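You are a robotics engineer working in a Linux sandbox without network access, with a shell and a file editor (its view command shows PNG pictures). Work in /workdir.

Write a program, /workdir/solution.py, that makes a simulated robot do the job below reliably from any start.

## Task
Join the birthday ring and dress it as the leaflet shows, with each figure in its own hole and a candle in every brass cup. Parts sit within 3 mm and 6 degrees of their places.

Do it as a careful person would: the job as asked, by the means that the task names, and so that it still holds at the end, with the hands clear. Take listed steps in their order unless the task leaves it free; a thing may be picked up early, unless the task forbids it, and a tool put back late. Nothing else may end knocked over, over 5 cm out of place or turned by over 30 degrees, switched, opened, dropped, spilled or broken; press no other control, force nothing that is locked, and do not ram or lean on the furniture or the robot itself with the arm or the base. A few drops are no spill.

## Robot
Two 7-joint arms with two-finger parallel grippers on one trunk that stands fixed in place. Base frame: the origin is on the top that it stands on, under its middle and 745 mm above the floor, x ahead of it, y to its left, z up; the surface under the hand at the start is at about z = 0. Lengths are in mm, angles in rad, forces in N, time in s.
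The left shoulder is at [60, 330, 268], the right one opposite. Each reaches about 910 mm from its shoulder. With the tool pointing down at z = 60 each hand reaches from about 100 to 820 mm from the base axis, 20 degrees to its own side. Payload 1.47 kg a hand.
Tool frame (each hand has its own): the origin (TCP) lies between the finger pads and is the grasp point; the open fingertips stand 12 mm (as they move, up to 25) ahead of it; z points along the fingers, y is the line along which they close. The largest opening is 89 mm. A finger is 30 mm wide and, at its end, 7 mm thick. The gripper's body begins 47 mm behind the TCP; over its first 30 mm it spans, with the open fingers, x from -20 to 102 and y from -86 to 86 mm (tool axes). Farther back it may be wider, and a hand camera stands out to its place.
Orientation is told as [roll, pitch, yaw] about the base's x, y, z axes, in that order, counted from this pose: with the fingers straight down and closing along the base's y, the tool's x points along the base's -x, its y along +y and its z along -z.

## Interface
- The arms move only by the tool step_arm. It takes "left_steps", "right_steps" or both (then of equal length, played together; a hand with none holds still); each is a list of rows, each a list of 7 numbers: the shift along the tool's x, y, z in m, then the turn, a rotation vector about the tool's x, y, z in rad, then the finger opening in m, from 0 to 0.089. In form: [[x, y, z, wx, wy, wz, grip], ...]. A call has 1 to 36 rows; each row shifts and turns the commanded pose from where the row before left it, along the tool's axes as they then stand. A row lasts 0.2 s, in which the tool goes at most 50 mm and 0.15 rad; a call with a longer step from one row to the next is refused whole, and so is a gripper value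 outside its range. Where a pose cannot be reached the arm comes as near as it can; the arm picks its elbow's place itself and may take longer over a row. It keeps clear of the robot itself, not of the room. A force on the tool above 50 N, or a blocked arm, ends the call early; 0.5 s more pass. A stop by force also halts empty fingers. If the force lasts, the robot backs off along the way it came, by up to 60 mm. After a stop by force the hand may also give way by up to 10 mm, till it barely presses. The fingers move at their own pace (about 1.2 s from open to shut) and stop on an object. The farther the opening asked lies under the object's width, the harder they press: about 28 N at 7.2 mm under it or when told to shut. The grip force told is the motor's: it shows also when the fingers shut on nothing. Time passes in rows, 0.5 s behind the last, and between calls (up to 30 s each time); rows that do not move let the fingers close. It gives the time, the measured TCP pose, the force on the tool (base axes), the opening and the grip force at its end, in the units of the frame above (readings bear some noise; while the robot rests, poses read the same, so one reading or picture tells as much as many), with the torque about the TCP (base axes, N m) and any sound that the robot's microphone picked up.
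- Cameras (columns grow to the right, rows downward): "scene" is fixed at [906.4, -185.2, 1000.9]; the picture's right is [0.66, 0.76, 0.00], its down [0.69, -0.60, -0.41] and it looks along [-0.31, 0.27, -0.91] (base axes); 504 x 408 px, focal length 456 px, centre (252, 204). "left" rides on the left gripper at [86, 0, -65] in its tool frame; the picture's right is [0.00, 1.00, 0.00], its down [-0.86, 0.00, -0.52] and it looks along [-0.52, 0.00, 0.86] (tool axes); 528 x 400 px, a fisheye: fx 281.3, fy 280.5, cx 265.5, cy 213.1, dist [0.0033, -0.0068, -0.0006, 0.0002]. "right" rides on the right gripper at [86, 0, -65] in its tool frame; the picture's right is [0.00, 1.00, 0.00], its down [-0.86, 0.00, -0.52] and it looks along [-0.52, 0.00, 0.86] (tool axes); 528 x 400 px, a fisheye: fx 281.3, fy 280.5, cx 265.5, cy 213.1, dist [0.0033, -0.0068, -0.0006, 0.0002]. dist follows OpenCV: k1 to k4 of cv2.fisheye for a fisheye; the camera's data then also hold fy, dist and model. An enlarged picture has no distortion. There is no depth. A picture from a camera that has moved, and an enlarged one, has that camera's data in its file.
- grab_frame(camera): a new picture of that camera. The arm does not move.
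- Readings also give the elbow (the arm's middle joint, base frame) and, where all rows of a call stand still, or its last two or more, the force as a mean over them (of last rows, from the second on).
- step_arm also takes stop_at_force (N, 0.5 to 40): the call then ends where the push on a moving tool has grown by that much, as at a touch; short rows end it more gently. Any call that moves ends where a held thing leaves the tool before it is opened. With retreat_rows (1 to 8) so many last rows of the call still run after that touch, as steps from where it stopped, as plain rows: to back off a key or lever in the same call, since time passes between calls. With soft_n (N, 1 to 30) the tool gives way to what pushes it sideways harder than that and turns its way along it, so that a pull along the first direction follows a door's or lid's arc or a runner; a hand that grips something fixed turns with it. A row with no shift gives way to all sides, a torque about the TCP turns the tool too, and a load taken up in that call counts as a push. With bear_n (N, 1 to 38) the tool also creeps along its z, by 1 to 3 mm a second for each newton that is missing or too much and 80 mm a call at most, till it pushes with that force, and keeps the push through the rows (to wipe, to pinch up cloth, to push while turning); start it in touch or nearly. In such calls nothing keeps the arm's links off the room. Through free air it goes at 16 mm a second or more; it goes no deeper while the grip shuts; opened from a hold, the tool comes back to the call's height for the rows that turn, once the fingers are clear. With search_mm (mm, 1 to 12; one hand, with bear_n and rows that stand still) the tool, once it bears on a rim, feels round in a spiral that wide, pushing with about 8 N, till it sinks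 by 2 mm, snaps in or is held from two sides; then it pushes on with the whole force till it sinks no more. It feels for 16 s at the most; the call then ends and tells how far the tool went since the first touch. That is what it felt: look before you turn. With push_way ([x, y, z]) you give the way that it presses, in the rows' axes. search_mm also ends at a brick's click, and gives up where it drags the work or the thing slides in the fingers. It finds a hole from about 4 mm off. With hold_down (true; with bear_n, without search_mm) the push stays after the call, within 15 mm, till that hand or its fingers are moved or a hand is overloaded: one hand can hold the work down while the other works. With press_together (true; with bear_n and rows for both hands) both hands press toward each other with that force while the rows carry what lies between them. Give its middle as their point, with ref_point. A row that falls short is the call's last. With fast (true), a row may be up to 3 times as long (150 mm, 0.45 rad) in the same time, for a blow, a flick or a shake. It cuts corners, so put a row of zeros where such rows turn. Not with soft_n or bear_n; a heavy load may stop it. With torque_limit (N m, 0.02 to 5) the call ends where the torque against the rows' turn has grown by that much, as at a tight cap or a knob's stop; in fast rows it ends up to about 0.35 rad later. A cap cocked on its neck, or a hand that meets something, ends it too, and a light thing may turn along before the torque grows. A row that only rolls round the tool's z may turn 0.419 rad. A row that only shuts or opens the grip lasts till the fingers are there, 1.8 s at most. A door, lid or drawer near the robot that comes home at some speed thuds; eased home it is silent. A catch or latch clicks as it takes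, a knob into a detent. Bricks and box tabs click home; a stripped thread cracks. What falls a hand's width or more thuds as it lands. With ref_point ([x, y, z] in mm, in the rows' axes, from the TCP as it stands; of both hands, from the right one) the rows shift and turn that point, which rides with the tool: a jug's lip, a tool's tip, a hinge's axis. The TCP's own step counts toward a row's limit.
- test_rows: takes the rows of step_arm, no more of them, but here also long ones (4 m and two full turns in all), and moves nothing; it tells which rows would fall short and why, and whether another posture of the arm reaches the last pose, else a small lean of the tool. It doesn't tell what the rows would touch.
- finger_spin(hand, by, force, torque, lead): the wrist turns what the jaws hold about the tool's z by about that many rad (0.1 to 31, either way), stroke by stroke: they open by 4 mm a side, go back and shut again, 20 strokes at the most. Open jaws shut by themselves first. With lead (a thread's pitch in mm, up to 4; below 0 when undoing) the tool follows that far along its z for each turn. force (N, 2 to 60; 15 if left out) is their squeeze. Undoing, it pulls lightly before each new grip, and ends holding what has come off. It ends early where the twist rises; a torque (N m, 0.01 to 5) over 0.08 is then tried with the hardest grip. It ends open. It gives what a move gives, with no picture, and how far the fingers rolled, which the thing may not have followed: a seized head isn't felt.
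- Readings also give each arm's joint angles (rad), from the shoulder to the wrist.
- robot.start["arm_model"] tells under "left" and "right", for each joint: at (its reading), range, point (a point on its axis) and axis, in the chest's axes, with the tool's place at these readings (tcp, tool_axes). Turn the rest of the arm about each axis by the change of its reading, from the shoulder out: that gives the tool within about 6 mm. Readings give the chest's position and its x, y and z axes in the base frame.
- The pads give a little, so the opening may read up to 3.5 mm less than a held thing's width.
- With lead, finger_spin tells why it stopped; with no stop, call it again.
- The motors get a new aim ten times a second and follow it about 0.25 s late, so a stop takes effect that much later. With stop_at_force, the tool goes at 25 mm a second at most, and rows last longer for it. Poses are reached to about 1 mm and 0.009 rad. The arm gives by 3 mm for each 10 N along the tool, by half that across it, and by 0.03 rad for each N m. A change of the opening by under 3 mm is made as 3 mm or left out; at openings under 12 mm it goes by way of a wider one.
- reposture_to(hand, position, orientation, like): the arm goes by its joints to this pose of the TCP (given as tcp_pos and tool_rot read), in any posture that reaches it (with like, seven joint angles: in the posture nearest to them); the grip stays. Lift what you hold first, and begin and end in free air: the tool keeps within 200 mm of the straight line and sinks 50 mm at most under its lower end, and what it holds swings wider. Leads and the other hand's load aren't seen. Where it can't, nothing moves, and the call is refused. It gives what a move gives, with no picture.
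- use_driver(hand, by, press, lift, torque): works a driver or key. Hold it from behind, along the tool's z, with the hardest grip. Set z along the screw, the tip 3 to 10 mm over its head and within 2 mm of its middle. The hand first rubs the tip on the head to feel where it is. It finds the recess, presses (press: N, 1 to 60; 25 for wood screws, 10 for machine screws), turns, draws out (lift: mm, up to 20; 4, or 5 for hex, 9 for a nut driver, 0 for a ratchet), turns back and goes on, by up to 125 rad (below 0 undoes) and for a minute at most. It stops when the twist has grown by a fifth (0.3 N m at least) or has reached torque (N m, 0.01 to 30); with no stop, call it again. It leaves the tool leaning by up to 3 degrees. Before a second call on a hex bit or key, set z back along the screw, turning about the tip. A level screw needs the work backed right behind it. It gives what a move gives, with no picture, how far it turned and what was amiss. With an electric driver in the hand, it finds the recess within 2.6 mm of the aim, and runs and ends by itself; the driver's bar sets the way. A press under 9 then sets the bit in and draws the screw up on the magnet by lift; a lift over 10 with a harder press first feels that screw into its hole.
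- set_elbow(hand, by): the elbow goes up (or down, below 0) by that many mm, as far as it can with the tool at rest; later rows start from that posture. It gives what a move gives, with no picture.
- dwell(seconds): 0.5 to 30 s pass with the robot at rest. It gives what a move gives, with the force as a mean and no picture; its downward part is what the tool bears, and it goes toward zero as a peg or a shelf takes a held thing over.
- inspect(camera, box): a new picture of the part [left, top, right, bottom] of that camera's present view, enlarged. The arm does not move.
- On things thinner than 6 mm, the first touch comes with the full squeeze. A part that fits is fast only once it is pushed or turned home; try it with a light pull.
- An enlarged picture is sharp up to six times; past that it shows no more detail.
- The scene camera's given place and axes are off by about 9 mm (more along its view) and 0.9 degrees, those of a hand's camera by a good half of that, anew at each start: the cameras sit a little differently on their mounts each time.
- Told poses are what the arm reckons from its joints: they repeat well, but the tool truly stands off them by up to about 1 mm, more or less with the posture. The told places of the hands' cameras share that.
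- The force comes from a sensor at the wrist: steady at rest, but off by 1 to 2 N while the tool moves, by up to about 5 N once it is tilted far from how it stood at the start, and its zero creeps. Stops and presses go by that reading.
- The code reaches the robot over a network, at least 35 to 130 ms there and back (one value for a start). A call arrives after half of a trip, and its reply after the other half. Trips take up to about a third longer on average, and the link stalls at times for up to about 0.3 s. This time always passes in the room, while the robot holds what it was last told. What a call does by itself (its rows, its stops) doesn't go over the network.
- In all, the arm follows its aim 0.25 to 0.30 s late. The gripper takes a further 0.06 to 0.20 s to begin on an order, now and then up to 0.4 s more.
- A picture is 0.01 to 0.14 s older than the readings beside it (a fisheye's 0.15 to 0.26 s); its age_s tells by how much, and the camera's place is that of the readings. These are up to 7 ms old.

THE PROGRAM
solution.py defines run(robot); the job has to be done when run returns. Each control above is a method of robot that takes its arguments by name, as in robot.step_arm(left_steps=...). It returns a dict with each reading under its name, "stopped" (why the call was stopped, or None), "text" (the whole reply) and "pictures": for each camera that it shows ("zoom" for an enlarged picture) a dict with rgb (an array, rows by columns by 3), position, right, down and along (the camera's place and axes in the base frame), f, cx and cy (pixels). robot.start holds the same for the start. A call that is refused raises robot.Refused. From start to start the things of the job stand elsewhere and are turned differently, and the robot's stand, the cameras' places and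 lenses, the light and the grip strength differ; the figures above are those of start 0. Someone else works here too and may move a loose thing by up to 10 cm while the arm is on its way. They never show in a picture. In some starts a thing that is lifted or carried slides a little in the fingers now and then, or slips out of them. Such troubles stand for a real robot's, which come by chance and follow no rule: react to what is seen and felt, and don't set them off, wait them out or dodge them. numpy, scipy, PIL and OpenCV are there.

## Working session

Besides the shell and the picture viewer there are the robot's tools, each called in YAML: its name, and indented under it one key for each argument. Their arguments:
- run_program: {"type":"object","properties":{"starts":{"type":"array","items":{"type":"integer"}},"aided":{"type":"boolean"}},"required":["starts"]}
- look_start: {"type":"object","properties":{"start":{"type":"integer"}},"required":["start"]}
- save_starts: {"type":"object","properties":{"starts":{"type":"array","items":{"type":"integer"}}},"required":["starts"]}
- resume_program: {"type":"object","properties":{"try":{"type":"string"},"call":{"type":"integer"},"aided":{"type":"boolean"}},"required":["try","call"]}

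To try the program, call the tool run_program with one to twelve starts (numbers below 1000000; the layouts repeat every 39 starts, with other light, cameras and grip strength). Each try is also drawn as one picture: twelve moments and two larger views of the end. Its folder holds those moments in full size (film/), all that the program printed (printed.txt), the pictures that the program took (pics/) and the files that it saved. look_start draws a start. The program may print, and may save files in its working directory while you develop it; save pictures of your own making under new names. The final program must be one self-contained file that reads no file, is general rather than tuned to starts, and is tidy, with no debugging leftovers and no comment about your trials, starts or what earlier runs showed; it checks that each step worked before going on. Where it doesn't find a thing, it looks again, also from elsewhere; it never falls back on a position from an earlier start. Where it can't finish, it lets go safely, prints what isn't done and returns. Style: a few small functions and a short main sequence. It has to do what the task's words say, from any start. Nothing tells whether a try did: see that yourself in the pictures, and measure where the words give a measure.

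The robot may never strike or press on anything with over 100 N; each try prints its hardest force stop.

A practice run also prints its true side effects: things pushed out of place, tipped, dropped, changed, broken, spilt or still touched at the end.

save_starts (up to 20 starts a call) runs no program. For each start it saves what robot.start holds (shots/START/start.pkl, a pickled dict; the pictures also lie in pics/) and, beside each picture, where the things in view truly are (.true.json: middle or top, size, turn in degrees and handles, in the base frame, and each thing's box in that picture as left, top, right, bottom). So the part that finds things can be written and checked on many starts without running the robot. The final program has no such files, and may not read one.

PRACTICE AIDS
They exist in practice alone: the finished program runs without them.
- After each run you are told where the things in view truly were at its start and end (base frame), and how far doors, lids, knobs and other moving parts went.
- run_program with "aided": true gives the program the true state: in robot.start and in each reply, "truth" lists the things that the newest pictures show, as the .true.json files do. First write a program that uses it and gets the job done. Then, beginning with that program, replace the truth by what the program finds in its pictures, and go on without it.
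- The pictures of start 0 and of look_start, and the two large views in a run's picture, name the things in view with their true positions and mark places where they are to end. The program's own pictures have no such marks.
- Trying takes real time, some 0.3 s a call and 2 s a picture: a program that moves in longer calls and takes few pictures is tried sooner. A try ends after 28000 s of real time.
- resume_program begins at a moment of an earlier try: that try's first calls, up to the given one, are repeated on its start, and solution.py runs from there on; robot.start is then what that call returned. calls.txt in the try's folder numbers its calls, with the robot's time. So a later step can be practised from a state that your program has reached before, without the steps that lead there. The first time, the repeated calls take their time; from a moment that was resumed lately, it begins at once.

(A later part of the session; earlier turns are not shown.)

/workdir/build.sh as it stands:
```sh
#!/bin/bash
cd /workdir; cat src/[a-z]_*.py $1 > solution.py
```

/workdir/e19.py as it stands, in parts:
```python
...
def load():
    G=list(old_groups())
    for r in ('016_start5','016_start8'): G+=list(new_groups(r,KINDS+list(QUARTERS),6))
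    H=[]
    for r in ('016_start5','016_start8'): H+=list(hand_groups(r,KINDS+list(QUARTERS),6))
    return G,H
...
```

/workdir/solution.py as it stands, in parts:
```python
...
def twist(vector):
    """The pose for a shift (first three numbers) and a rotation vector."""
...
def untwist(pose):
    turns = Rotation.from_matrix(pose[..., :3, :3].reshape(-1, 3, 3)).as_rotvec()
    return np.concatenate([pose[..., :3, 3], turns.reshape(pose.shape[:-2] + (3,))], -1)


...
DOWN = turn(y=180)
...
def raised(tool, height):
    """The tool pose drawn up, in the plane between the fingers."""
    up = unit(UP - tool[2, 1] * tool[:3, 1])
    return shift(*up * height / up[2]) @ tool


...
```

```bash
cd /workdir; cat solution.py | sed -n 820,1110p
```

```text
             @ turn(y=-off) @ shift(z=-distance) @ turn(y=off))
    rays = unit((poses @ CAMERA)[:, :3, 3] - target)
    hidden = heights.clearance(target + rays[:, None] * np.linspace(50, distance, 30)[:, None]) < 0
    cost = abs(lean) / 40 + 3 * np.maximum(.75 - rays[:, 2], 0) + 3 * hidden
    for view in earlier:
        apart = np.degrees(np.arccos((rays @ unit(view.camera[:3, 3] - target)).clip(-1, 1)))
        cost += np.maximum(50 - apart, 0) / 8
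    points = apply(poses, hand_points(int(arm.grip), 10))
    free = arm.may_reach(poses) & (heights.clearance(points) > 10) & (points[..., 2].min(1) > 90)
    return easiest(arm, poses, np.where(free, cost, np.inf), heights, strain=.3)[1]


def easiest(arm, poses, costs, heights, strain=.1):
    """The cost and the pose that is cheapest once the way there is counted in; no pose if none can be reached."""
    able = np.isfinite(costs) & arm.may_reach(poses)
    if not able.any():
        return np.inf, None
    direct, from_home = (arm.efforts(poses[able], heights, joints).min(0) for joints in (arm.joints, HOME))
    costs = costs[able] + strain * np.minimum(direct, from_home + 6)
    return costs.min(), poses[able][costs.argmin()] if costs.min() < np.inf else None


def snap(arm, target=None, radius=None):
    """A picture from the arm's camera; with a radius, an enlarged one of what lies about the target."""
    if not radius:
        return View(arm.robot.grab_frame(camera=arm.side)["pictures"][arm.side], arm)
    arm.hold_still()
    camera, size = arm.pose @ CAMERA, np.array(arm.lens["rgb"].shape[1::-1])
    half = arm.lens["f"] * np.arctan(radius / norm(target - camera[:3, 3]))
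    middle = project(arm.lens, camera, target).clip(0, size)
    box = np.r_[(middle - half).clip(0), (middle + half).clip(0, size)]
    return View(arm.robot.inspect(camera=arm.side, box=box.astype(int).tolist())["pictures"]["zoom"], arm)


class Table:
    """Where everything stands, and the looking that keeps this up to date."""

    def __init__(self, robot):
        self.arms = [Arm(robot, side) for side in ("left", "right")]
        self.board, self.leaflet = Thing("board"), Thing("leaflet")
        self.parts = [Thing(kind) for kind in (*QUARTERS, *FIGURES, *["cup"] * 4, *["candle"] * 4)]
        self.quarters = dict(zip(QUARTERS, self.parts))
        self.green = self.quarters["green"]
        self.green.place = Place("green", "green", np.eye(4), 0)
        self.calibrated, self.setbacks = False, 0

    def known(self, *without):
        things = [self.board, self.leaflet, *self.parts]
        return [thing for thing in things if thing.pose is not None and thing not in without]

    def loose(self, *without):
        return [part for part in self.known(self.board, self.leaflet, *without) if not part.place]

    def joined(self):
        return [quarter for quarter in self.quarters.values() if quarter.place]

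    def unfilled(self):
        return [place for place in PLACES if not any(part.place is place for part in self.parts)]

    def centre(self):
        return (self.green.pose @ shift(-RING_RADIUS, 0, 20))[:3, 3]

    def goal(self, place):
        """Where a part belongs. A quarter aims to close the ring; one between two others shares any misfit."""
        before = self.quarters[place.quarter].pose
        if place.kind not in QUARTERS:
            return before @ place.offset
        count = QUARTERS.index(place.kind) + 1
        after = self.quarters[QUARTERS[count % 4]]
        start = before @ around(45, SLACK)
        end = (after.pose if after.place else self.green.pose @ around(90 * count, SLACK)) @ around(-45, SLACK)
        along = np.degrees(np.arctan2(end[1, 3] - start[1, 3], end[0, 3] - start[0, 3]))
        first, last = (shift(*joint[:3, 3]) @ turn(z=along - 90 + angle) @ around(-angle, SLACK)
                       for joint, angle in ((start, -45), (end, 45)))
        return (first + last) / 2 if after.place else first

    def fills(self, part, pose, place):
        """Whether the part, in this pose, sits in that place."""
        if part.kind != place.kind or not self.quarters[place.quarter].place:
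            return False
        off, middle = inv(self.goal(place)) @ pose, part.shape.middle[None]
        straight = tilt(off) < 6 if part.shape.is_round else tilt(off) < 3 and abs(heading(off)) < 6
        return straight and norm(apply(off, middle) - middle) < 3

    def heights(self, *without):
        return Heights(self.known(*without), floor=270 if self.leaflet.pose is None else 0)

    def sights(self, views, thing, *without):
        return [Sight(view, thing, self.known(thing, *without)) for view in views]

    def rest(self, *arms):
        for arm in arms:
            arm.rest(self.heights())

    def go(self, arm, goal, height=0):
        """Send an arm to hover so high over a goal, with the other one out of its way."""
        self.rest(*[other for other in self.arms if other is not arm])
        arm.travel(shift(z=height) @ goal if arm.load else raised(goal, height), goal, self.heights())

    def look(self, target, distance, count, radius=None, arms=None):
        """Pictures of the target from several sides, by the nearer arm as far as it can."""
        views, heights = [], self.heights()
        for arm in arms or sorted(self.arms, key=lambda arm: norm(arm.home[:3, 3] - target)):
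            while len(views) < count and (pose := viewpoint(arm, target, distance, views, heights)) is not None:
                self.go(arm, pose)
                views.append(snap(arm, target, radius))
        if not views:
            raise Setback("no camera gets a view of the spot")
        return views

    def calibrate(self):
        """Find each camera's true seat by looking at the green quarter."""
        def fit_seat(pose, seat):
            arm.mount = seat
            return *fit(sights, pose, pose, 9 * FLAT, (14, 14, 10, 8, 6, 4, 3, 2, 1, 1, .7, .7),
                        mount_leeway=(6, 6, 10, .012, .012, .012)), arm.mount

        self.find_large_things()
        for arm in self.arms:
            views = [view for distance in (280, 190) for view in self.look(self.green.middle, distance, 2, 90, [arm])]
            sights = self.sights(views, self.green)
            either_way = self.green.pose, self.green.pose @ shift(-12) @ turn(z=180)
            guesses = product(either_way, shift(*grid((-7, 0, 7), (-7, 0, 7)).T))
            self.green.pose, support, arm.mount = surest(fit_seat(*guess) for guess in guesses)
            if support < SURE:
                arm.mount = np.eye(4)
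                raise Setback(f"the {arm.side} camera cannot make out the green quarter")
        self.calibrated = True

    def find_large_things(self):
        """Find the board, the leaflet and the ring from high above."""
        views = []
        self.rest(*self.arms)
        for arm in self.arms:
            self.go(arm, shift(rng.uniform(590, 620), .25 * arm.home[1, 3], 340) @ turn(z=180) @ DOWN)
            views.append(snap(arm))
            if not self.calibrated:
                ahead = views[-1].pixels(grid(range(400, 650, 10), range(-300, 250, 10), [BOARD_TOP]))
                arm.grey = np.median(sample(views[-1].colour, ahead[None])[0], 0)
        x, y = grid(range(340, 740, 20), range(-300, 300, 20)).T
        self.board.pose = search_flat([Sight(view, self.board, []) for view in views], shift(x, y))
        x, y, yaw = grid(range(-360, -140, 20), range(-240, 240, 20), (-20, -10, 0, 10, 20)).T
        self.leaflet.pose = search_flat([Sight(view, self.leaflet, []) for view in views],
                                        self.board.pose @ shift(x, y) @ turn(z=yaw))
        for arm in self.arms:
            arm.leaflet_edge = apply(self.leaflet.pose @ LEAFLET_LEAN, grid([0], range(-210, 211, 20), [297]))
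        if self.green.pose is None:
            self.green.pose = self.board.pose @ shift(z=BOARD_TOP)
        span, frame = 180 // len(self.joined()), shift(*self.centre())
        x, y, yaw = grid(range(-135, 136, 15), range(-135, 136, 15), range(-span, span, 15)).T
        self.shift_ring(search_flat(self.ring_sights(views, *self.parts),
                                    frame @ shift(x, y) @ turn(z=yaw) @ inv(frame) @ self.green.pose))

    def survey(self):
        """Look over the whole table, follow what has moved and find what is missing."""
        self.find_large_things()
        views = []
        for y in (-330, -110, 110, 330):
            views += self.look(apply(self.board.pose, rng.normal([[-10, y, 20]], [30, 20, 0]))[0], 300, 3)
        for part in self.loose():
            pose, sureness = refine(self.sights(views, part), part.pose)
            part.pose = pose if sureness > GOOD else None
        for part in self.parts:
            if part.pose is None:
                self.find(part, views)

    def find(self, part, views):
        for part.pose, sureness in search(self.sights(views, part), self.board.pose, self.leaflet.pose):
            if sureness > SURE or self.locate(part):
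                return
        part.pose = None

    def locate(self, part):
        """Look closely at where a part is thought to be; note what place it fills and tell whether it is there."""
        for _ in range(3):
            aim = part.middle
            sights = self.sights(self.look(aim, 200, 3, part.shape.radius + 45), part)
            part.pose, sureness = surest([refine(sights, part.pose), search_near(sights, aim, 6)])
            if sureness < LIKELY or norm(part.middle - aim) < 20:
                break
        part.place = None
        if sureness > GOOD:
            part.place = next((place for place in self.unfilled() if self.fills(part, part.pose, place)), None)
        else:
            part.pose = None
        for other in self.parts:
            if other.place and not self.quarters[other.place.quarter].place:
                other.place = None
        return sureness > GOOD

    def ring_sights(self, views, *without):
        """Sights of all the joined quarters, each as a part of the green one."""
        members = {quarter: Thing(quarter.kind, quarter.shape.moved(inv(self.green.pose) @ quarter.pose))
                   for quarter in self.joined()}
        return [Sight(view, member, self.known(quarter, *without))
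                for quarter, member in members.items() for view in views]

    def shift_ring(self, green_pose):
        change = green_pose @ inv(self.green.pose)
        for part in self.parts:
            if part.place:
                part.pose = change @ part.pose

    def follow_ring(self, views):
        """The ring lies loose, so every use of it begins with fitting it anew."""
        sights = self.ring_sights(views)
        pose, support = fit(sights, self.green.pose, shift(*self.centre()), 3 * FLAT + [0, 0, .3, 0, 0, 0],
                            (8, 5, 3, 2, 1.3, .8))
        if quality(sights, pose, support) < GOOD:
            raise Setback("the ring is not where it was")
        self.shift_ring(pose)

    def check_ring(self):
        """Measure each joint of the ring, and look whether all that has been put in place is there."""
        views = self.look(self.centre(), 250, 3, 125)
        self.follow_ring(views)
        for quarter in self.joined():
            quarter.pose = fit(self.sights(views, quarter), quarter.pose, quarter.pose, FLAT, (3, 2, 1.3, .8))[0]
        placed = [part for part in self.parts[1:] if part.place]
        with_candle = [part.place.quarter for part in placed if part.kind == "candle"]
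        for part in placed:
            if part.place and not (part.kind == "cup" and part.place.quarter in with_candle):
                part.pose = self.goal(part.place) if part.shape.is_round else part.pose
                pose, sureness = refine(self.sights(views, part), part.pose)
                if not (sureness > GOOD and self.fills(part, pose, part.place) or self.locate(part)):
                    raise Setback(f"the {part} is gone from its place")

    def berths(self, part, rest, near):
        """Poses for a part on this side of the table, with room around it; a lying one points to the table's middle."""
        heights, count = self.heights(part), 3000
        x, y, yaw = rng.uniform([-140, -250, 0], [140, 450, 360], (count, 3)).T * [[1], [np.copysign(1, near[1])], [1]]
        yaw = np.copysign(90, -y) if part.shape.is_round and tilt(rest) > 1 else yaw
        spin = rng.choice([0, 180 * part.shape.is_round], count)
        poses = shift(self.board.pose[0, 3] + x, y) @ turn(z=yaw) @ rest @ turn(z=spin)
        poses[:, 2, 3] += heights.under(poses[:, :3, 3])
        points = apply(poses, np.r_[part.shape.corners[::6], part.shape.cloud[::3]])
        from_ring = norm((points - self.centre())[..., :2], axis=2).min(1)
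        from_edge = ([self.board.pose[0, 3] + 160, 530] - abs(points[..., :2])).min((1, 2))
        room = np.min([heights.room(points).min(1), from_ring - SITE, from_edge], 0)
        hand_room = heights.room(apply(poses, grid([0], [0], (90, 150)))).min(1)
        way = from_ring + norm(poses[:, :3, 3] - near, axis=1) / 2
        faults = way / 10 - np.minimum(room, 45) - np.minimum(hand_room, 45) + rng.uniform(0, 30, count)
        return poses[room > 8][np.argsort(faults[room > 8])[:80]]


# ------------------------------------------------------------------ handling

Plan = namedtuple("Plan", "cost arm tool held_at width goals", defaults=[np.inf] + [None] * 5)
PLAY, HOVER, EASY = 12, 32, 7


@lru_cache(None)
def grips(shape):
    """The ways to hold a shape: how much each is disliked, the shape's pose in the tool frame and its width."""
    choices = (grid(range(-150, 151, 10), (-12, -8, 0, 8, 12), (3, 5, 8, 12)) if shape.is_round
               else grid(range(-20, 21, 10), [0], (4, 7)))
    ways = []
    for (hold, width, dislike), (lean, aside, depth) in product(shape.holds, choices):
        held_at = inv(hold @ turn(y=lean) @ DOWN @ shift(aside, 0, depth - fingertip(width)))
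        x, y, z = apply(held_at, shape.corners).T
        if not ((abs(y) > width / 2 + 1.5) & (abs(x) < 17) & (z < fingertip(width) + 2)).any():
            ways.append((dislike + (aside / 10) ** 2 + 5 / depth, held_at, width))
    return ways


def pinches(part):
    """Ways to pinch a part from above just as it lies, told like grips, and the pose in which to set it down."""
    pose, ways = likenesses(part.shape, part.pose)[0], []
    points = apply(pose, np.r_[part.shape.corners, part.shape.cloud])
    for spot, (yaw, lean, depth) in zip(rng.choice(points, 600), rng.uniform([0, -25, 1], [360, 25, 7], (600, 3))):
        tips = shift(*spot[:2], part.middle[2] - depth) @ turn(z=yaw) @ turn(y=lean) @ DOWN
        x, y, z = apply(inv(tips), points).T
        between = y[(abs(x) < 17) & (z < 2)]
        if len(between) > 10 and (width := np.ptp(between)) < 60:
            tips = tips @ shift(y=between.min() + width / 2)
            dislike = (width + norm(tips[:3, 3] - part.middle)) / 10 + 3 / depth
            ways.append((dislike, shift(z=fingertip(width)) @ inv(tips) @ pose, width))
    return ways, turn(z=-heading(pose)) @ shift(*-part.middle[:2], 2 - points[:, 2].min()) @ pose


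def likenesses(shape, pose):
    """All the poses in which a shape looks as it does in this one."""
    if not shape.is_round:
        return pose[None]
    if tilt(pose) > .5:
        pose = shift(*pose[:3, 3]) @ turn(z=np.degrees(np.arctan2(pose[1, 2], pose[0, 2]))) @ turn(y=tilt(pose))
    return pose @ turn(z=np.arange(0, 360, 15))


def awkwardness(tools):
    """A cost for leaning the hand; its fingers have to close along a fairly level line."""
```

```bash
cd /workdir; cat solution.py | sed -n 1110,1410p
```

```text
    """A cost for leaning the hand; its fingers have to close along a fairly level line."""
    lean, slant = tilt(tools @ DOWN), abs(tools[:, 2, 1])
    return np.where((lean < 72) & (slant < .45), (lean / 35) ** 2 + lean / 60 + 3 * slant, np.inf)


def crowding(tools, width, heights, least):
    """The awkwardness of each tool pose, with a cost for coming near anything; `least` is the margin it must keep."""
    costs = awkwardness(tools)
    for margin, price in ((least, np.inf), (1, 6), (2.5, 2), (5, .8), (9, .4)):
        able = np.flatnonzero(costs < np.inf)
        points = np.vstack([hand_points(int(width + play), margin) for play in (0, PLAY)])
        costs[able[heights.clearance(apply(tools[able], points)) < 0]] += price
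    return costs


def best_plan(table, part, holds, goals, limit=np.inf):
    """The best way, under a cost limit, for an arm to take the part by one of the holds to one of the goals."""
    heights, starts = table.heights(part), likenesses(part.shape, part.pose)
    least = 1 if table.setbacks < 3 else -1
    whim = .2 + table.setbacks / 2
    ways = [(dislike + rng.uniform(0, whim), held_at, width, starts @ inv(held_at), goals @ inv(held_at))
            for dislike, held_at, width in holds]
    bounds = [dislike + awkwardness(takes).min() + awkwardness(puts).min(initial=np.inf)
              for dislike, _, _, takes, puts in ways]
    best = Plan(limit)
    for i in np.argsort(bounds):
        dislike, held_at, width, takes, puts = ways[i]
        if bounds[i] + .5 >= best.cost:
            break
        take_costs = crowding(takes, width, heights, least)
        if dislike + take_costs.min() >= best.cost:
            continue
        put_costs = crowding(puts, width, heights, least)
        for arm in table.arms:
            if dislike + take_costs.min() + put_costs.min() + .3 < best.cost:
                cost, tool = easiest(arm, takes, take_costs, heights)
                cost += dislike + (easiest(arm, puts, put_costs, heights)[0] if cost < np.inf else 0)
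                best = Plan(cost, arm, tool, held_at, width, goals) if cost < best.cost else best
    return best


def take(table, part, plan):
    """Hover over the part, make sure of it, grip it and lift it."""
    arm, tool, shape = plan.arm, plan.tool, part.shape
    arm.grip = round(plan.width + PLAY)
    fingertips = apply(tool, hand_points(arm.grip, 0))[:, 2].min()
    height = part.points[:, 2].max() + 15 - fingertips
    table.go(arm, tool, height)
    sights = table.sights([snap(arm, part.middle, shape.radius + 25)], part)
    pose, support = fit(sights, part.pose, centred(shape, part.pose), [.3, .3, .03, 1e-4, 1e-4, .003])
    if quality(sights, pose, support) < GOOD or norm(centred(shape, pose) - centred(shape, part.pose)) > 4:
        raise Setback(f"the {part} is not where it was")
    tool = pose @ inv(part.pose) @ tool
    arm.move([raised(tool, height)])
    if arm.move([tool], pace=5, stop_at_force=5):
        if norm((arm.pose - tool)[:3, 3]) > 3:
            raise Setback(f"the hand met something on its way to the {part}")
        arm.move([raised(arm.pose, 1)])
    arm.set_grip(0)
    if abs(arm.read("finger_gap") - plan.width) > 4:
        raise Setback(f"the fingers did not shut on the {part}")
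    arm.load, part.pose, part.taken_at, part.held_at = part, None, plan.held_at, plan.held_at
    arm.move([raised(arm.pose, HOVER)], pace=12)


def see_load(arm):
    """Find how the part lies in the fingers.

    One picture tells little about distance, so the part is taken to have slid
    along the line of sight, or to have swivelled, only if that fits clearly better.
    """
    part, middle = arm.load, centred(arm.load.shape, arm.load.held_at)
    view = snap(arm, (arm.pose @ middle)[:3, 3], part.shape.radius + 12)
    sights, as_taken = [Sight(view, part, [])], view.tool @ part.taken_at
    pads = view.tool @ shift(z=fingertip(view.gap) - 7)
    along_sight = pads @ twist(swing(UP, unit((middle - CAMERA)[:3, 3])))
    pose, support = fit(sights, as_taken, along_sight, [1, 1, .1, .02, .006, .02], (3, 2, 1.3, .8, .5))
    guesses = [shift(z=-slide) @ pads @ turn(y=swivel) @ inv(pads) @ as_taken
               for swivel, slide in product((0, -12, 12, -30, 30, -50, 50), (-2, 4, 10))]
    for guess, lead in [(view.tool @ part.held_at, .12), *product(guesses, [.18])]:
        slid = fit(sights, guess, pads, [2, 1, 2, .02, .1, .02], (6, 4, 3, 2, 1.3, .8, .5))
        if slid[1] > max(support + lead, .35 + lead):
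            pose, support = slid
        if support > .57:
            break
    if support < .2:
        raise Setback(f"the {part} has shifted in the fingers")
    part.held_at = inv(view.tool) @ pose


def best_tool(table, arm, goals, strain=.1):
    """The best tool pose that brings the load into one of the goals."""
    heights, tools = table.heights(), goals @ inv(arm.load.held_at)
    tool = easiest(arm, tools, crowding(tools, arm.read("finger_gap"), heights, least=-1), heights, strain)[1]
    if tool is None:
        raise Setback(f"there is no way to set the {arm.load} down")
    return tool


def line_up(table, arm, place):
    """Hover over the place till the load and the ring, seen together, are in line; gives the pose to go down to."""
    for looks in range(5):
        tool = best_tool(table, arm, likenesses(arm.load.shape, table.goal(place)), strain=.1 + 10 * looks)
        off = norm(untwist(inv(arm.pose) @ shift(z=HOVER) @ tool).reshape(2, 3), axis=1)
        if looks and (off < [3, .05]).all():
            return tool
        table.go(arm, tool, HOVER)
        see_load(arm)
        table.follow_ring([snap(arm, (table.goal(place) @ shift(z=20))[:3, 3], 110)])
    raise Setback(f"the {arm.load} does not come into line with its place")


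def let_go(arm):
    part, arm.load = arm.load, None
    part.pose = arm.pose @ part.held_at
    arm.set_grip(arm.read("finger_gap") + PLAY - 1)
    arm.move([raised(arm.pose, HOVER)], pace=12)


def press_home(arm, tool):
    """Go down to the tool pose, giving way where a rim pushes the load aside; tells whether it got there."""
    arm.move([shift(z=HOVER) @ tool])
    free_force, aside = arm.read("force"), np.zeros(3)
    arm.move([shift(z=-1) @ tool], pace=2, stop_at_force=4)
    for _ in range(4):
        if (arm.pose - tool)[2, 3] < 1.5:
            break
        rows = [[*step, 0, 0, 0, 0] for step in [(aside @ arm.pose[:3, :3] / 1000).tolist()] + [[0, 0, 0]] * 7]
        arm.step(rows, bear_n=7, push_way=(-arm.pose[2, :3]).tolist())
        push = arm.read("force") - free_force
        aside = unit(push * [1, 1, 0]) * .8 * (norm(push[:2]) > 1.5)
        if push[2] > 4 and not aside.any():
            break
    return (arm.pose - tool)[2, 3] < 3


def feel_slide(arm, rim):
    """A load that has met the rim at this height too soon must have slid down in the fingers."""
    part, tool = arm.load, arm.pose
    if 2.5 < (tool @ part.held_at)[2, 3] - rim < 20:
        as_taken = tool @ part.taken_at
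        part.held_at = part.taken_at = inv(tool) @ shift(z=rim - as_taken[2, 3]) @ as_taken


def draw_round(table, arm, place):
    """Play in the joints lets the ring go askew; ease it back by the part that the hand holds in it."""
    skew = (inv(table.green.pose @ around(180)) @ table.quarters["red"].pose)[1, 3]
    if abs(skew) > 1.3:
        side = np.sign(place.offset[1, 3])
        joint = table.quarters[place.quarter].pose @ around(45 * side)
        inward = np.copysign(1.8, skew) * side * (-1) ** QUARTERS.index(place.quarter)
        arm.move([shift(*-inward * joint[:2, 0], .5) @ arm.pose], pace=1.5, stop_at_force=5)


def insert(table, arm, place):
    """Put the load into its place. If it catches, line it up anew and try a little nearer and farther."""
    part = arm.load
    for nearer in (0, 0, 2, -2):
        tool, goal = line_up(table, arm, place), table.goal(place)
        to_camera = unit((tool @ CAMERA - goal)[:3, 3] * [1, 1, 0])
        if press_home(arm, shift(*nearer * to_camera) @ tool):
            if part.shape.is_round:
                draw_round(table, arm, place)
            let_go(arm)
            part.pose, part.place = goal, place
            return table.check_ring()
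        feel_slide(arm, goal[2, 3] + place.depth)
        arm.move([shift(z=HOVER) @ arm.pose], pace=8)
    raise Setback(f"the {part} does not go into its place")


def set_down(table, arm, berths):
    """Lower the load onto a free spot till it touches."""
    tool = best_tool(table, arm, berths)
    table.go(arm, tool, HOVER / 2)
    goal = tool @ arm.load.held_at
    see_load(arm)
    tool = best_tool(table, arm, goal[None])
    arm.move([shift(z=HOVER / 2) @ tool])
    arm.move([shift(z=-5) @ tool], pace=2, stop_at_force=3)
    let_go(arm)


def move_aside(table, part, limit):
    """Move a part to a free spot, upright unless that is much harder; tells whether there was a way under the limit."""
    best = Plan(limit)
    options = [(grips(part.shape), rest, 11 * (tilt(rest) > 1)) for rest in part.shape.rests]
    if table.setbacks:
        options.append((*pinches(part), 25))
    for holds, rest, penalty in options:
        plan = best_plan(table, part, holds, table.berths(part, rest, part.middle), best.cost - penalty)
        best = plan if plan.arm else best
    if best.arm:
        part.detours += 1
        take(table, part, best)
        set_down(table, best.arm, best.goals)
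    return bool(best.arm)


def in_the_way(table, part):
    """The loose parts that lie on this one or on the ring's site, the uppermost first."""
    def covers(other):
        points = apply(part.pose, part.shape.cloud)
        return other.middle[2] > part.middle[2] and (Heights([other]).under(points) > points[:, 2]).mean() > .05

    return sorted((other for other in table.loose(part)
                   if covers(other) or norm((other.points - table.centre())[:, :2], axis=1).min() < SITE),
                  key=lambda other: -other.middle[2])


def advance(table, place):
    """Fill the place, or else do one move that makes way for that."""
    goal = table.goal(place)
    part = min((part for part in table.loose() if part.kind == place.kind), default=None,
               key=lambda part: norm(part.middle - goal[:3, 3]))
    if not part or not table.locate(part):
        raise Setback(f"no {Thing(place.kind)} is to be found")
    if part.place:
        return
    movers, plan = in_the_way(table, part), Plan()
    if not movers:
        plan = best_plan(table, part, grips(part.shape), likenesses(part.shape, goal))
    if not movers and plan.cost > EASY:
        gaps = {other: min(norm(other.middle - spot) for spot in (part.middle, goal[:3, 3])) for other in table.loose()}
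        near = [other for other in gaps if other is part or not plan.arm and gaps[other] < 150 - 40 * other.detours]
        movers = sorted(near, key=lambda other: (other.detours - 2 * (tilt(other.pose) > 20), gaps[other]))
    for mover in movers:
        if mover is not part and not table.locate(mover):
            raise Setback(f"the {mover} is not where it was")
        if mover.place or move_aside(table, mover, plan.cost - 1 - 4 * mover.detours):
            return
    if not plan.arm:
        raise Setback(f"there is no way to take the {part}")
    take(table, part, plan)
    insert(table, plan.arm, place)
    table.setbacks = 0


def free_hands(table):
    """Set down whatever a hand still holds and draw the hands back."""
    for arm in table.arms:
        if arm.load:
            put_away(table, arm)
        if arm.grip == 0:
            arm.set_grip(arm.read("finger_gap") + PLAY)
        if arm.pose[2, 3] < 150:
            arm.move([raised(arm.pose, 60)], pace=12)
    table.rest(*table.arms)


def put_away(table, arm):
    """Lower a load that cannot be used till it touches, over a free spot if there is a way to one."""
    part = arm.load
    with suppress(Setback):
        berths = np.concatenate([table.berths(part, rest, arm.pose[:3, 3]) for rest in part.shape.rests])
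        table.go(arm, best_tool(table, arm, berths), HOVER)
    if arm.load:
        arm.load = None
        arm.move([shift(z=-150) @ arm.pose], pace=3, stop_at_force=3)


# ------------------------------------------------------------------- the job

MOST_MOVES, MOST_SETBACKS_IN_A_ROW = 80, 8


def take_stock(table):
    """Find out how everything stands, at the start and after each setback."""
    if table.calibrated:
        free_hands(table)
    else:
        table.calibrate()
    table.survey()
    table.check_ring()


def run(robot):
    table, up_to_date = Table(robot), False
    for _ in range(MOST_MOVES):
        try:
            if not up_to_date:
                take_stock(table)
                up_to_date = True
            if not table.unfilled():
                break
            advance(table, table.unfilled()[0])
        except (Setback, robot.Refused) as setback:
            print(f"Setback: {setback}.")
            up_to_date, table.setbacks = False, table.setbacks + 1
            if table.setbacks > MOST_SETBACKS_IN_A_ROW:
                break
    with suppress(Setback, robot.Refused):
        free_hands(table)
    for place in table.unfilled():
        print(f"Not done: the {Thing(place.kind)} at the {place.quarter} quarter.")
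```

```bash
cd /workdir; head -c 600 runs/032_start409/calls.txt; echo; grep -n -i -E "left the tool|slip" runs/032_start409/calls.txt | cut -c1-300 | head; wc -l runs/032_start409/calls.txt; ls runs/032_start409/pics | wc -l; ls runs/032_start409/pics | head
```

```text
1 1.1 s step_arm
2 3.1 s reposture_to
3 5.2 s reposture_to
4 6.0 s step_arm
5 7.9 s reposture_to
6 9.9 s reposture_to
7 13.2 s step_arm
8 13.3 s grab_frame
9 15.6 s reposture_to
10 18.9 s step_arm
11 19.0 s grab_frame
12 32.5 s reposture_to
13 37.5 s step_arm
14 38.3 s step_arm
15 38.4 s inspect
16 45.6 s step_arm
17 46.4 s step_arm
18 46.4 s inspect
19 49.2 s step_arm
20 50.0 s step_arm
21 50.0 s inspect
22 57.6 s step_arm
23 58.4 s step_arm
24 58.4 s inspect
25 66.8 s reposture_to
26 68.4 s reposture_to
27 72.4 s step_arm
28 73.2 s step_arm
29 73.3 s inspect
30 79.2 s step_arm
31 80.0 s step
1164 runs/032_start409/calls.txt
756
000_left.json
000_left.png
000_right.json
000_right.png
000_scene.json
000_scene.png
010_left.json
010_left.png
014_right.json
014_right.png
```

```bash
cd /workdir; awk '$2>480 && $2<700' runs/032_start409/calls.txt | awk '{printf "%s:%s:%s  ", $1,$2,$4} END {print ""}' | fold -w 200; ls runs/032_start409/pics/*.png | sed 's#.*/##' | sed -n 60,140p | tr '\n' ' '; cat runs/032_start409/pics/010_left.json | head -c 700; cat dev_trace.py
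```

```text
186:482.3:step_arm  187:483.1:step_arm  188:483.2:inspect  189:489.6:step_arm  190:490.4:step_arm  191:490.4:inspect  192:498.9:step_arm  193:504.9:step_arm  194:505.7:step_arm  195:505.8:inspect  196
:509.5:reposture_to  197:513.2:step_arm  198:514.0:step_arm  199:514.0:inspect  200:520.4:step_arm  201:521.2:step_arm  202:521.3:inspect  203:529.6:step_arm  204:535.6:step_arm  205:536.4:step_arm  2
06:536.5:inspect  207:543.7:step_arm  208:544.5:step_arm  209:544.5:inspect  210:545.4:step_arm  211:547.2:step_arm  212:549.2:step_arm  213:550.4:step_arm  214:555.6:step_arm  215:556.4:step_arm  216
:556.5:inspect  217:557.4:step_arm  218:557.4:inspect  219:559.2:step_arm  220:560.0:step_arm  221:560.1:inspect  222:561.0:step_arm  223:561.1:inspect  224:562.0:step_arm  225:566.3:step_arm  226:567
.3:step_arm  227:568.6:step_arm  228:569.8:step_arm  229:571.1:step_arm  230:573.5:reposture_to  231:577.8:step_arm  232:578.6:step_arm  233:578.7:inspect  234:584.4:step_arm  235:585.2:step_arm  236:
585.3:inspect  237:589.1:step_arm  238:589.9:step_arm  239:589.9:inspect  240:594.6:step_arm  241:595.4:step_arm  242:595.4:inspect  243:601.8:step_arm  244:602.6:step_arm  245:602.6:inspect  246:610.
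9:step_arm  247:616.1:step_arm  248:616.9:step_arm  249:617.0:inspect  250:636.1:step_arm  251:636.9:step_arm  252:637.0:inspect  253:637.9:step_arm  254:639.9:step_arm  255:641.2:step_arm  256:642.6:
step_arm  257:644.5:step_arm  258:645.9:step_arm  259:647.1:reposture_to  260:649.2:reposture_to  261:653.4:step_arm  262:653.4:grab_frame  263:655.0:reposture_to  264:659.1:step_arm  265:659.3:grab_f
rame  266:676.3:step_arm  267:676.3:grab_frame  268:683.4:step_arm  269:683.4:grab_frame  270:687.7:step_arm  271:687.8:grab_frame  272:690.5:step_arm  273:690.5:grab_frame  274:696.1:step_arm  275:69
6.1:grab_frame  
1088_zoom.png 1091_zoom.png 1094_zoom.png 1097_zoom.png 109_zoom.png 1100_zoom.png 1104_zoom.png 1107_zoom.png 1110_zoom.png 1113_zoom.png 1116_zoom.png 1121_left.png 1124_right.png 1126_right.png 1128_right.png 1131_right.png 1133_right.png 1135_right.png 1137_right.png 113_zoom.png 1142_left.png 1144_left.png 1146_left.png 1148_left.png 1150_left.png 1152_left.png 1156_zoom.png 1159_zoom.png 1163_zoom.png 1166_zoom.png 1169_zoom.png 116_zoom.png 1172_zoom.png 1175_zoom.png 1178_zoom.png 1181_zoom.png 1184_zoom.png 1187_zoom.png 1190_zoom.png 1193_zoom.png 1196_zoom.png 1199_zoom.png 119_zoom.png 1202_zoom.png 1206_zoom.png 1209_zoom.png 1212_zoom.png 1215_zoom.png 1219_zoom.png 1222_zoom.png 1225_zoom.png 1228_zoom.png 124_zoom.png 131_zoom.png 134_zoom.png 141_zoom.png 145_zoom.png 148_zoom.png 151_zoom.png 155_zoom.png 159_zoom.png 164_zoom.png 172_zoom.png 174_zoom.png 181_zoom.png 184_zoom.png 188_zoom.png 191_zoom.png 194_zoom.png 197_zoom.png 203_zoom.png 211_zoom.png 213_zoom.png 222_zoom.png 225_zoom.png 230_zoom.png 234_zoom.png 237_zoom.png 242_zoom.png 245_zoom.png 252_zoom.png {"position": [691.5, 124.4, 406.4], "right": [-0.0008, -1.0, 0.0006], "down":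 [-0.8589, 0.001, 0.5122], "along": [-0.5122, -0.0001, -0.8589], "f": 281.3, "cx": 265.5, "cy": 213.1, "fy": 280.5, "dist": [0.0033, -0.0068, -0.0006, 0.0002], "model": "fisheye", "age_s": 0.226}

import pickle, time, traceback, builtins
class Cap(Exception): pass
class D: setbacks=0; best=0; t=0; n=0; table=None; q=0; sup=0; truth=[]; calls=0; depth=0
def r(x,k=1): return np.round(x,k).tolist()
def log(*a): print(f"{D.t:6.0f} c{D.calls} v{D.n}",*a,file=D.log)
def desc(p): return None if p is None else f"{r(p[:3,3])} t{tilt(p):.0f} h{heading(p):.1f}"
def vs(t,pose=None):
    pose=t.pose if pose is None else pose
    key={'cup':'candle cup','candle':'birthday candle'}.get(t.kind,t.kind)
    c=[x for x in D.truth if key in x['name']]
    if not c or pose is None: return ''
    mid=apply(pose,t.shape.middle[None])[0]; x=min(c,key=lambda x:norm(mid-x['centre']))
    return f"[err {r(mid-x['centre'])} true tilt {x['tilt']}]"
class Spy:
    def __init__(s,rb): s.rb=rb; s.start=rb.start; s.Refused=rb.Refused
    def __getattr__(s,n):
        def f(**k):
            D.calls+=1
            if D.calls>1400 or D.setbacks>6: raise Cap()
            o=getattr(s.rb,n)(**k); D.t=o.get('time',D.t); D.truth=o.get('truth') or D.truth
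            if o.get('stopped') or 'bear_n' in k or 'hud' in o.get('text',''):
                side='left' if 'left_steps' in k else 'right'
                log('  ',n,{a:b for a,b in k.items() if a in('bear_n','stop_at_force')},'stopped:',o.get('stopped'),o.get(side+'_tcp_pos'),o.get(side+'_force'),o.get(side+'_finger_gap'),o.get('sound',''))
            return o
        return f
def safe(f,*a,**k):
    try: return f(*a,**k) if f else None
    except Exception as e: log('shim error',repr(e))
def wrap(owner,name,after=None,before=None):
    g=globals(); f=getattr(owner,name) if owner else g[name]
    def w(*a,**k):
        b=safe(before,*a,**k); t0=time.process_time()
        try: o=f(*a,**k)
        except Setback as e:
            if not hasattr(e,'seen'): e.seen=1; D.setbacks+=1; log('!! SETBACK in',name,e,f'q={D.q:.2f}')
            raise
        D.dt=time.process_time()-t0
        safe(after,o,b,*a,**k)
        return o
    setattr(owner,name,w) if owner else g.__setitem__(name,w)
def rec(v,b,arm,target=None,radius=None):
    D.n+=1; T=D.table; lens={k:x for k,x in v.lens.items() if k!='rgb'}
    jpg=cv2.imencode('.jpg',v.lens['rgb'],[cv2.IMWRITE_JPEG_QUALITY,96,cv2.IMWRITE_JPEG_SAMPLING_FACTOR,cv2.IMWRITE_JPEG_SAMPLING_FACTOR_444])[1]
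    things=[T.board,T.leaflet,*T.parts]
    pickle.dump(dict(n=D.n,side=arm.side,lens=lens,jpg=jpg,tool=v.tool,joints=[a.joints for a in T.arms],gap=v.gap,mount=arm.mount,grey=arm.grey,target=target,radius=radius,truth=D.truth,why=[f.name for f in traceback.extract_stack()],
        load=things.index(arm.load) if arm.load else None,world=[(t.kind,t.pose,bool(t.place),t.held_at) for t in things]),D.rec); D.rec.flush()
def delta(a,b,frame): return r(untwist(inv(frame)@b@inv(a)@frame)*[1,1,1,57.3,57.3,57.3])
wrap(None,'snap',rec)
wrap(None,'quality',lambda o,b,s,p,sup:(setattr(D,'q',o),setattr(D,'sup',sup),setattr(D,'pose',p)))
wrap(None,'surest',lambda o,b,f:setattr(D,'q',o[1]))
wrap(None,'fit',lambda o,b,*a,**k:setattr(D,'best',max(D.best,o[1])))
wrap(None,'refine',lambda o,b,*a:setattr(D,'ref',o))
wrap(Table,'__init__',lambda o,b,T,rb:setattr(D,'table',T))
wrap(Table,'calibrate',lambda o,b,T:log('calibrated',desc(T.green.pose),vs(T.green),[r(untwist(a.mount)*[1,1,1,57,57,57]) for a in T.arms]))
wrap(Table,'find',lambda o,b,T,p,v:log('  find',p.kind,desc(p.pose),vs(p)) if T.surveyed or p.pose is None or tilt(p.pose)>10 else None)
Table.surveyed=False
wrap(Table,'survey',lambda o,b,T:(setattr(T,'surveyed',True),log('survey',f'{D.dt:.0f}s board',desc(T.board.pose),'leaflet',desc(T.leaflet.pose))))
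wrap(Table,'locate',lambda o,b,T,p:log('  locate',p.kind,desc(p.pose),f'q={D.q:.2f}',vs(p)))
wrap(Table,'follow_ring',lambda o,b,T,v:log('  ring',len(v),delta(b,T.green.pose,shift(*T.centre())),f'q={D.q:.2f}'),lambda T,v:T.green.pose)
wrap(Table,'fills',lambda o,b,T,p,pose,pl:log('  fills',o,p.kind,pl.quarter,r(apply(inv(T.goal(pl))@pose,p.shape.middle[None])[0]-p.shape.middle),f't{tilt(pose):.0f} h{heading(inv(T.goal(pl))@pose)*(not p.shape.is_round):.1f} q={D.q:.2f}',vs(p,pose)) if p.place and not o or o and (p is D.last or not p.place) else None)
wrap(None,'press_home',lambda o,b,a,t:log('  pressed',o,r((a.pose-t)[:3,3])))
wrap(None,'draw_round',lambda o,b,T,a,p:log('  draw',p.kind,p.quarter,'skew %.2f'%(inv(T.green.pose@around(180))@T.quarters['red'].pose)[1,3],'moved',r((a.pose-b)[:3,3],2)) if p.kind not in QUARTERS else None,lambda T,a,p:a.pose)
wrap(None,'feel_slide',lambda o,b,a,rim:log('  feel',delta(b,a.load.held_at,shift(z=15))),lambda a,rim:a.load.held_at)
wrap(Arm,'rest',lambda o,b,a,h:log('  rest failed',a.side,r(a.read('joint angles'),2)) if norm((a.pose-a.home)[:3,3])>30 else None)
wrap(Table,'check_ring'); wrap(Table,'look'); wrap(Arm,'travel'); wrap(Arm,'step')
wrap(Arm,'move',lambda o,b,a,w,**k:log('   fell short',a.side,r(untwist(inv(a.pose)@w[-1]),2),r(a.read('joint angles'),2)) if o=='it fell short' else None)
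wrap(None,'advance',None,lambda T,p:log('== advance',p.kind,p.quarter))
def planned(o,b,T,p,s,g,limit=np.inf):
    if not o.arm: return log('  no plan',p.kind,len(g),f'limit {limit:.0f} {D.dt:.0f}s')
    h=o.held_at
    log('  plan',p.kind,len(g),o.arm.side,f'cost {o.cost:.1f} lean {tilt(o.tool@DOWN):.0f} phi {np.degrees(np.arctan2(h[0,2],-h[2,2])):.0f} w{o.width:.1f} d{(inv(h)@shift(z=fingertip(o.width)))[:3,3].round()} {D.dt:.0f}s')
wrap(None,'best_plan',planned)
wrap(None,'take',lambda o,b,T,p,pl:(setattr(D,'last',p),log('  took',p.kind,delta(b,D.pose,centred(p.shape,b)),f'q={D.q:.2f} gap',pl.arm.read('finger_gap'))),lambda T,p,pl:p.pose)
wrap(None,'see_load',lambda o,b,a:log('  load',delta(b,a.load.held_at,shift(z=15)),f's={D.best:.2f} gap',a.read('finger_gap'),vs(a.load,a.pose@a.load.held_at)),lambda a:(setattr(D,'best',0),a.load.held_at)[1])
wrap(None,'line_up',lambda o,b,T,a,p:log('  lined up',r(o[:3,3]),f'lean {tilt(o@DOWN):.0f}',r(a.read('joint angles'))))
for n in ('insert','set_down','best_tool','move_aside','put_away'): wrap(None,n,None,(lambda n:lambda *a,**k:log('  ',n) if n not in('insert','best_tool') else None)(n))
_run=run
def run(robot):
    D.log=open('log.txt','w',buffering=1); D.rec=open('rec.pkl','wb'); D.last=None; cv2.setNumThreads(1)
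    try: _run(Spy(robot))
    except Cap: log('CAPPED')
    except Exception: log('CRASH',traceback.format_exc())
    log('END',f'cpu {time.process_time():.0f}s')
```

```bash
cd /workdir; ls runs/032_start409/pics/*.png | sed 's#.*/##' | sort -n | awk -F_ '$1>=225 && $1<=300' | tr '\n' ' '; ls runs/032_start409/film
```

```text
225_zoom.png 230_zoom.png 234_zoom.png 237_zoom.png 242_zoom.png 245_zoom.png 252_zoom.png 254_zoom.png 258_zoom.png 260_zoom.png 270_zoom.png 273_zoom.png 277_zoom.png 280_zoom.png 283_zoom.png 287_zoom.png 291_zoom.png 00_0s.png
01_67s.png
02_136s.png
03_263s.png
04_420s.png
05_676s.png
06_1064s.png
07_1314s.png
08_1621s.png
09_2003s.png
10_2470s.png
11_2942s.png
```

```bash
cd /workdir; python -c "
from PIL import Image
import json
fs=['280','283','287','291']
ims=[Image.open(f'runs/032_start409/pics/{f}_zoom.png').resize((400,400)) for f in fs]
W=Image.new('RGB',(1600,400))
for i,im in enumerate(ims): W.paste(im,(400*i,0))
W.save('tmp/s409.png')
for f in fs: print(json.load(open(f'runs/032_start409/pics/{f}_zoom.json')))
"; ls runs/032_start409/pics/*.png | sed 's#.*/##' | sort -n | awk -F_ '$1>=291 && $1<=340' | tr '\n' ' '
```

```text
{'position': [736.5, -46.1, 210.3], 'right': [-0.498, -0.8671, -0.0013], 'down': [-0.7409, 0.4247, 0.5203], 'along': [-0.4506, 0.26, -0.854], 'f': 668.5, 'cx': 268.7, 'cy': 595.2, 'age_s': 0.183}
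{'position': [628.4, 62.5, 170.3], 'right': [0.7457, 0.6664, -0.0057], 'down': [0.4196, -0.463, 0.7807], 'along': [0.5176, -0.5845, -0.6248], 'f': 761.1, 'cx': 265.4, 'cy': 469.8, 'age_s': 0.181}
{'position': [618.5, -113.1, 170.8], 'right': [-0.6695, 0.7427, 0.0027], 'down': [0.4681, 0.4191, 0.778], 'along': [0.5767, 0.5222, -0.6283], 'f': 765.7, 'cx': 270.5, 'cy': 471.2, 'age_s': 0.177}
{'position': [792.0, -22.7, 146.6], 'right': [0.0891, -0.996, 0.0051], 'down': [-0.9318, -0.0816, 0.3537], 'along': [-0.3519, -0.0362, -0.9353], 'f': 906.7, 'cx': 271.4, 'cy': 81.5, 'age_s': 0.168}
291_zoom.png 301_left.png 304_right.png 307_right.png 309_right.png 311_right.png 313_right.png 315_right.png 317_right.png 321_left.png 324_left.png 327_left.png 329_left.png 331_left.png 333_left.png 339_zoom.png 
```

View /workdir/tmp/s409.png

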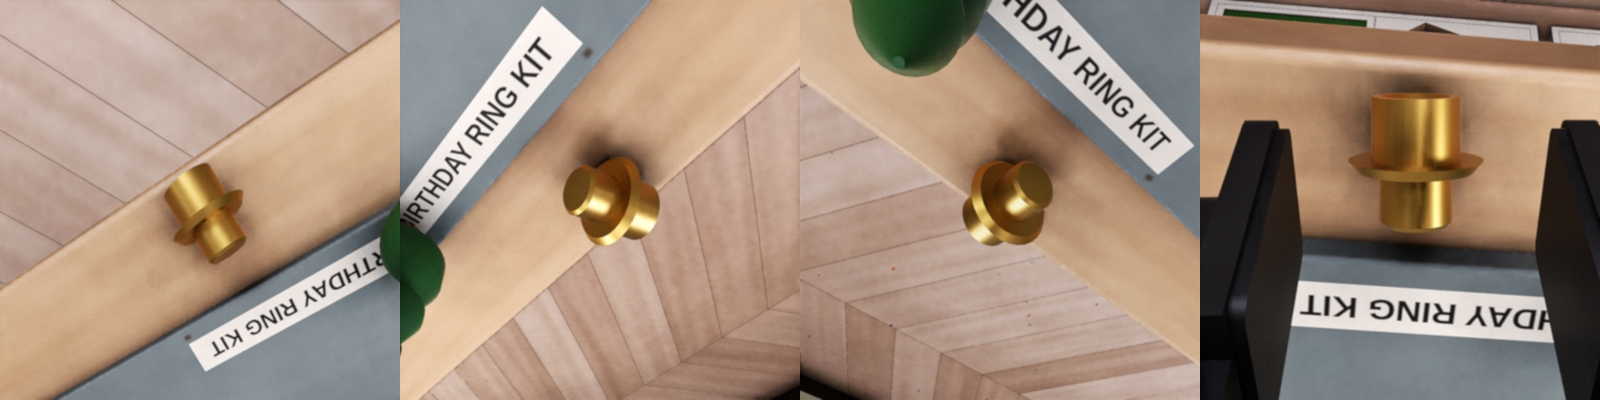

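```bash
cd /workdir; cat > dev_409.py <<'EOF'


def run(robot):
    def show(tag, o):
        print(tag, o.get('time'), o.get('stopped'), o.get('right_tcp_pos'), o.get('right_tool_rot'), o.get('right_finger_gap'), o.get('right_gripper_force'), o.get('right_force'), o.get('sound'))
        for t in o.get('truth') or []:
            if 'cup' in t['name'] and t['centre'][0] > 650: print('   ', {k: t[k] for k in ('centre', 'tilt') if k in t})
    o = robot.start
    show('start', o)
    def pose(o):
        return twist([*o['right_tcp_pos'], *Rotation.from_euler('xyz', o['right_tool_rot']).as_rotvec()]) @ DOWN
    show('pic', robot.inspect(camera='right', box=[165, 120, 365, 320]))
    o = robot.step_arm(right_steps=[[0] * 7]); show('shut', o)
    show('pic', robot.inspect(camera='right', box=[165, 120, 365, 320]))
    p = pose(o)
    d = untwist(inv(p) @ raised(p, 32))[:3] / 3000
    o = robot.step_arm(right_steps=[[*d.tolist(), 0, 0, 0, 0]] * 3); show('lift', o)
    print(o['text'][:700])
    show('pic', robot.inspect(camera='right', box=[165, 120, 365, 320]))
    show('pic', robot.grab_frame(camera='right'))
EOF
./build.sh dev_409.py; tail -3 solution.py
```

```text
    print(o['text'][:700])
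    show('pic', robot.inspect(camera='right', box=[165, 120, 365, 320]))
    show('pic', robot.grab_frame(camera='right'))
```

resume_program:
  try: "032_start409"
  call: 255
  aided: true

```text
start 409: the program ran to its end; ended at 644 s after 6 calls; force stops 0; side effects: br cup1 is still touched; picture: runs/033_start409/film.png
truly, at the start (base frame, mm): yellow ring quarter middle [519.0, -265.0, 19.0], turned 90.0 degrees; red ring quarter middle [686.0, -278.0, 18.0], turned 70.0 degrees; blue ring quarter middle [409.0, -218.0, 19.0], turned -123.0 degrees; brass candle cup middle [711.0, -31.0, 14.0], turned -85.0 degrees; brass candle cup middle [652.0, 198.0, 23.0], turned 80.0 degrees; brass candle cup middle [535.0, 158.0, 24.0], turned -144.0 degrees; brass candle cup middle [650.0, 334.0, 14.0], turned 53.0 degrees; birthday candle middle [420.0, 94.0, 49.0], turned 90.0 degrees; birthday candle middle [420.0, 148.0, 49.0], turned 90.0 degrees; birthday candle middle [420.0, 202.0, 49.0], turned 90.0 degrees; birthday candle middle [420.0, 256.0, 49.0], turned 90.0 degrees; turned toadstool figure middle [514.0, 334.0, 29.0], turned 96.0 degrees; turned fir figure middle [668.0, -96.0, 44.0], turned -149.0 degrees; turned acorn figure middle [466.0, 352.0, 14.0], turned 14.0 degrees; turned gnome figure middle [551.0, 267.0, 45.0], turned 149.0 degrees; green ring quarter middle [425.0, -50.0, 19.0], turned 90.0 degrees
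truly, at the end (base frame, mm): yellow ring quarter middle [496.0, -121.0, 19.0], turned 179.0 degrees; red ring quarter middle [566.0, -51.0, 19.0], turned -89.0 degrees; blue ring quarter middle [495.0, 20.0, 19.0], turned -1.0 degrees; brass candle cup middle [712.0, -30.0, 46.0], turned -85.0 degrees; brass candle cup middle [652.0, 198.0, 23.0], turned 80.0 degrees; brass candle cup middle [422.0, -20.0, 31.0], turned -172.0 degrees; brass candle cup middle [650.0, 334.0, 14.0], turned 53.0 degrees; birthday candle middle [420.0, 94.0, 49.0], turned 90.0 degrees; birthday candle middle [420.0, 148.0, 49.0], turned 90.0 degrees; birthday candle middle [420.0, 202.0, 49.0], turned 90.0 degrees; birthday candle middle [420.0, 256.0, 49.0], turned 90.0 degrees; turned toadstool figure middle [514.0, 334.0, 29.0], turned 96.0 degrees; turned fir figure middle [668.0, -96.0, 44.0], turned -149.0 degrees; turned acorn figure middle [466.0, 352.0, 14.0], turned 14.0 degrees; turned gnome figure middle [551.0, 267.0, 45.0], turned 149.0 degrees; birthday ring kit board middle [525.0, -50.0, 12.0], turned 90.0 degrees
start 641.2 None [718.7, -29.0, 35.1] [-0.007, 0.182, -3.054] 28.8 27.7 [-0.3, -0.1, -0.1] None
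    {'centre': [712.0, -30.0, 14.0], 'tilt': 109}
    {'centre': [652.0, 198.0, 23.0], 'tilt': 0}
pic None None None None None None None None
    {'centre': [712.0, -30.0, 14.0], 'tilt': 109}
    {'centre': [652.0, 198.0, 23.0], 'tilt': 0}
shut 642.1 None [718.8, -28.9, 35.2] [-0.007, 0.183, -3.054] 28.8 28.1 [-0.4, -0.2, -0.1] None
    {'centre': [712.0, -30.0, 14.0], 'tilt': 109}
    {'centre': [652.0, 198.0, 23.0], 'tilt': 0}
pic None None None None None None None None
    {'centre': [712.0, -30.0, 14.0], 'tilt': 109}
    {'centre': [652.0, 198.0, 23.0], 'tilt': 0}
lift 643.5 None [718.3, -28.9, 67.3] [-0.007, 0.182, -3.054] 28.8 27.9 [0.1, 0.1, -0.3] None
    {'centre': [712.0, -30.0, 46.0], 'tilt': 109}
    {'centre': [652.0, 198.0, 23.0], 'tilt': 0}
time: 643.5
left_tcp_pos: [534.1, 503.2, 340.1]
left_tool_rot: [-0.021, 0.025, -3.135]
left_force: [0.3, 0.3, 0.0]
left_ft_torque: [-0.05, 0.04, 0.01]
left_finger_gap: 30.4
left_gripper_force: 0.1
left_joint angles: [0.421, 0.093, -0.808, 1.649, 0.056, 1.398, -0.386]
left_elbow: [132.9, 339.0, 555.8]
right_tcp_pos: [718.3, -28.9, 67.3]
right_tool_rot: [-0.007, 0.182, -3.054]
right_force: [0.1, 0.1, -0.3]
right_ft_torque: [-0.01, 0.01, 0.0]
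right_finger_gap: 28.8
right_gripper_force: 27.9
right_joint angles: [0.698, 1.004, -0.438, 1.112, 0.38, 0.929, 0.188]
right_elbow: [282.8, -172.1, 385.1]
right joints allow a turn about the tool's z of: [2.967, -3.665]
chest position: [-0.1, -0.2, 268.0]

pic None None None None None None None None
    {'centre': [712.0, -30.0, 46.0], 'tilt': 109}
    {'centre': [652.0, 198.0, 23.0], 'tilt': 0}
pic None None None None None None None None
    {'centre': [712.0, -30.0, 46.0], 'tilt': 109}
    {'centre': [652.0, 198.0, 23.0], 'tilt': 0}
```

```bash
cd /workdir; cat > dev_409.py <<'EOF'


def run(robot):
    def show(tag, o):
        print(tag, o.get('time'), o.get('stopped'), o.get('right_tcp_pos'), o.get('right_tool_rot'), o.get('right_finger_gap'), o.get('right_gripper_force'), o.get('right_force'), o.get('sound'))
        for t in o.get('truth') or []:
            if 'cup' in t['name'] and abs(t['centre'][1]) < 150 and t['centre'][0] > 500: print('   ', {k: t[k] for k in ('centre', 'tilt') if k in t})
    o = robot.start
    show('start', o)
    print([l for l in o['text'].splitlines() if not l.startswith(('left', 'right', 'chest', 'truth'))][:5])
    for _ in range(4):
        show('pic', robot.grab_frame(camera='right'))
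EOF
./build.sh dev_409.py
```

```text
(no output)
```

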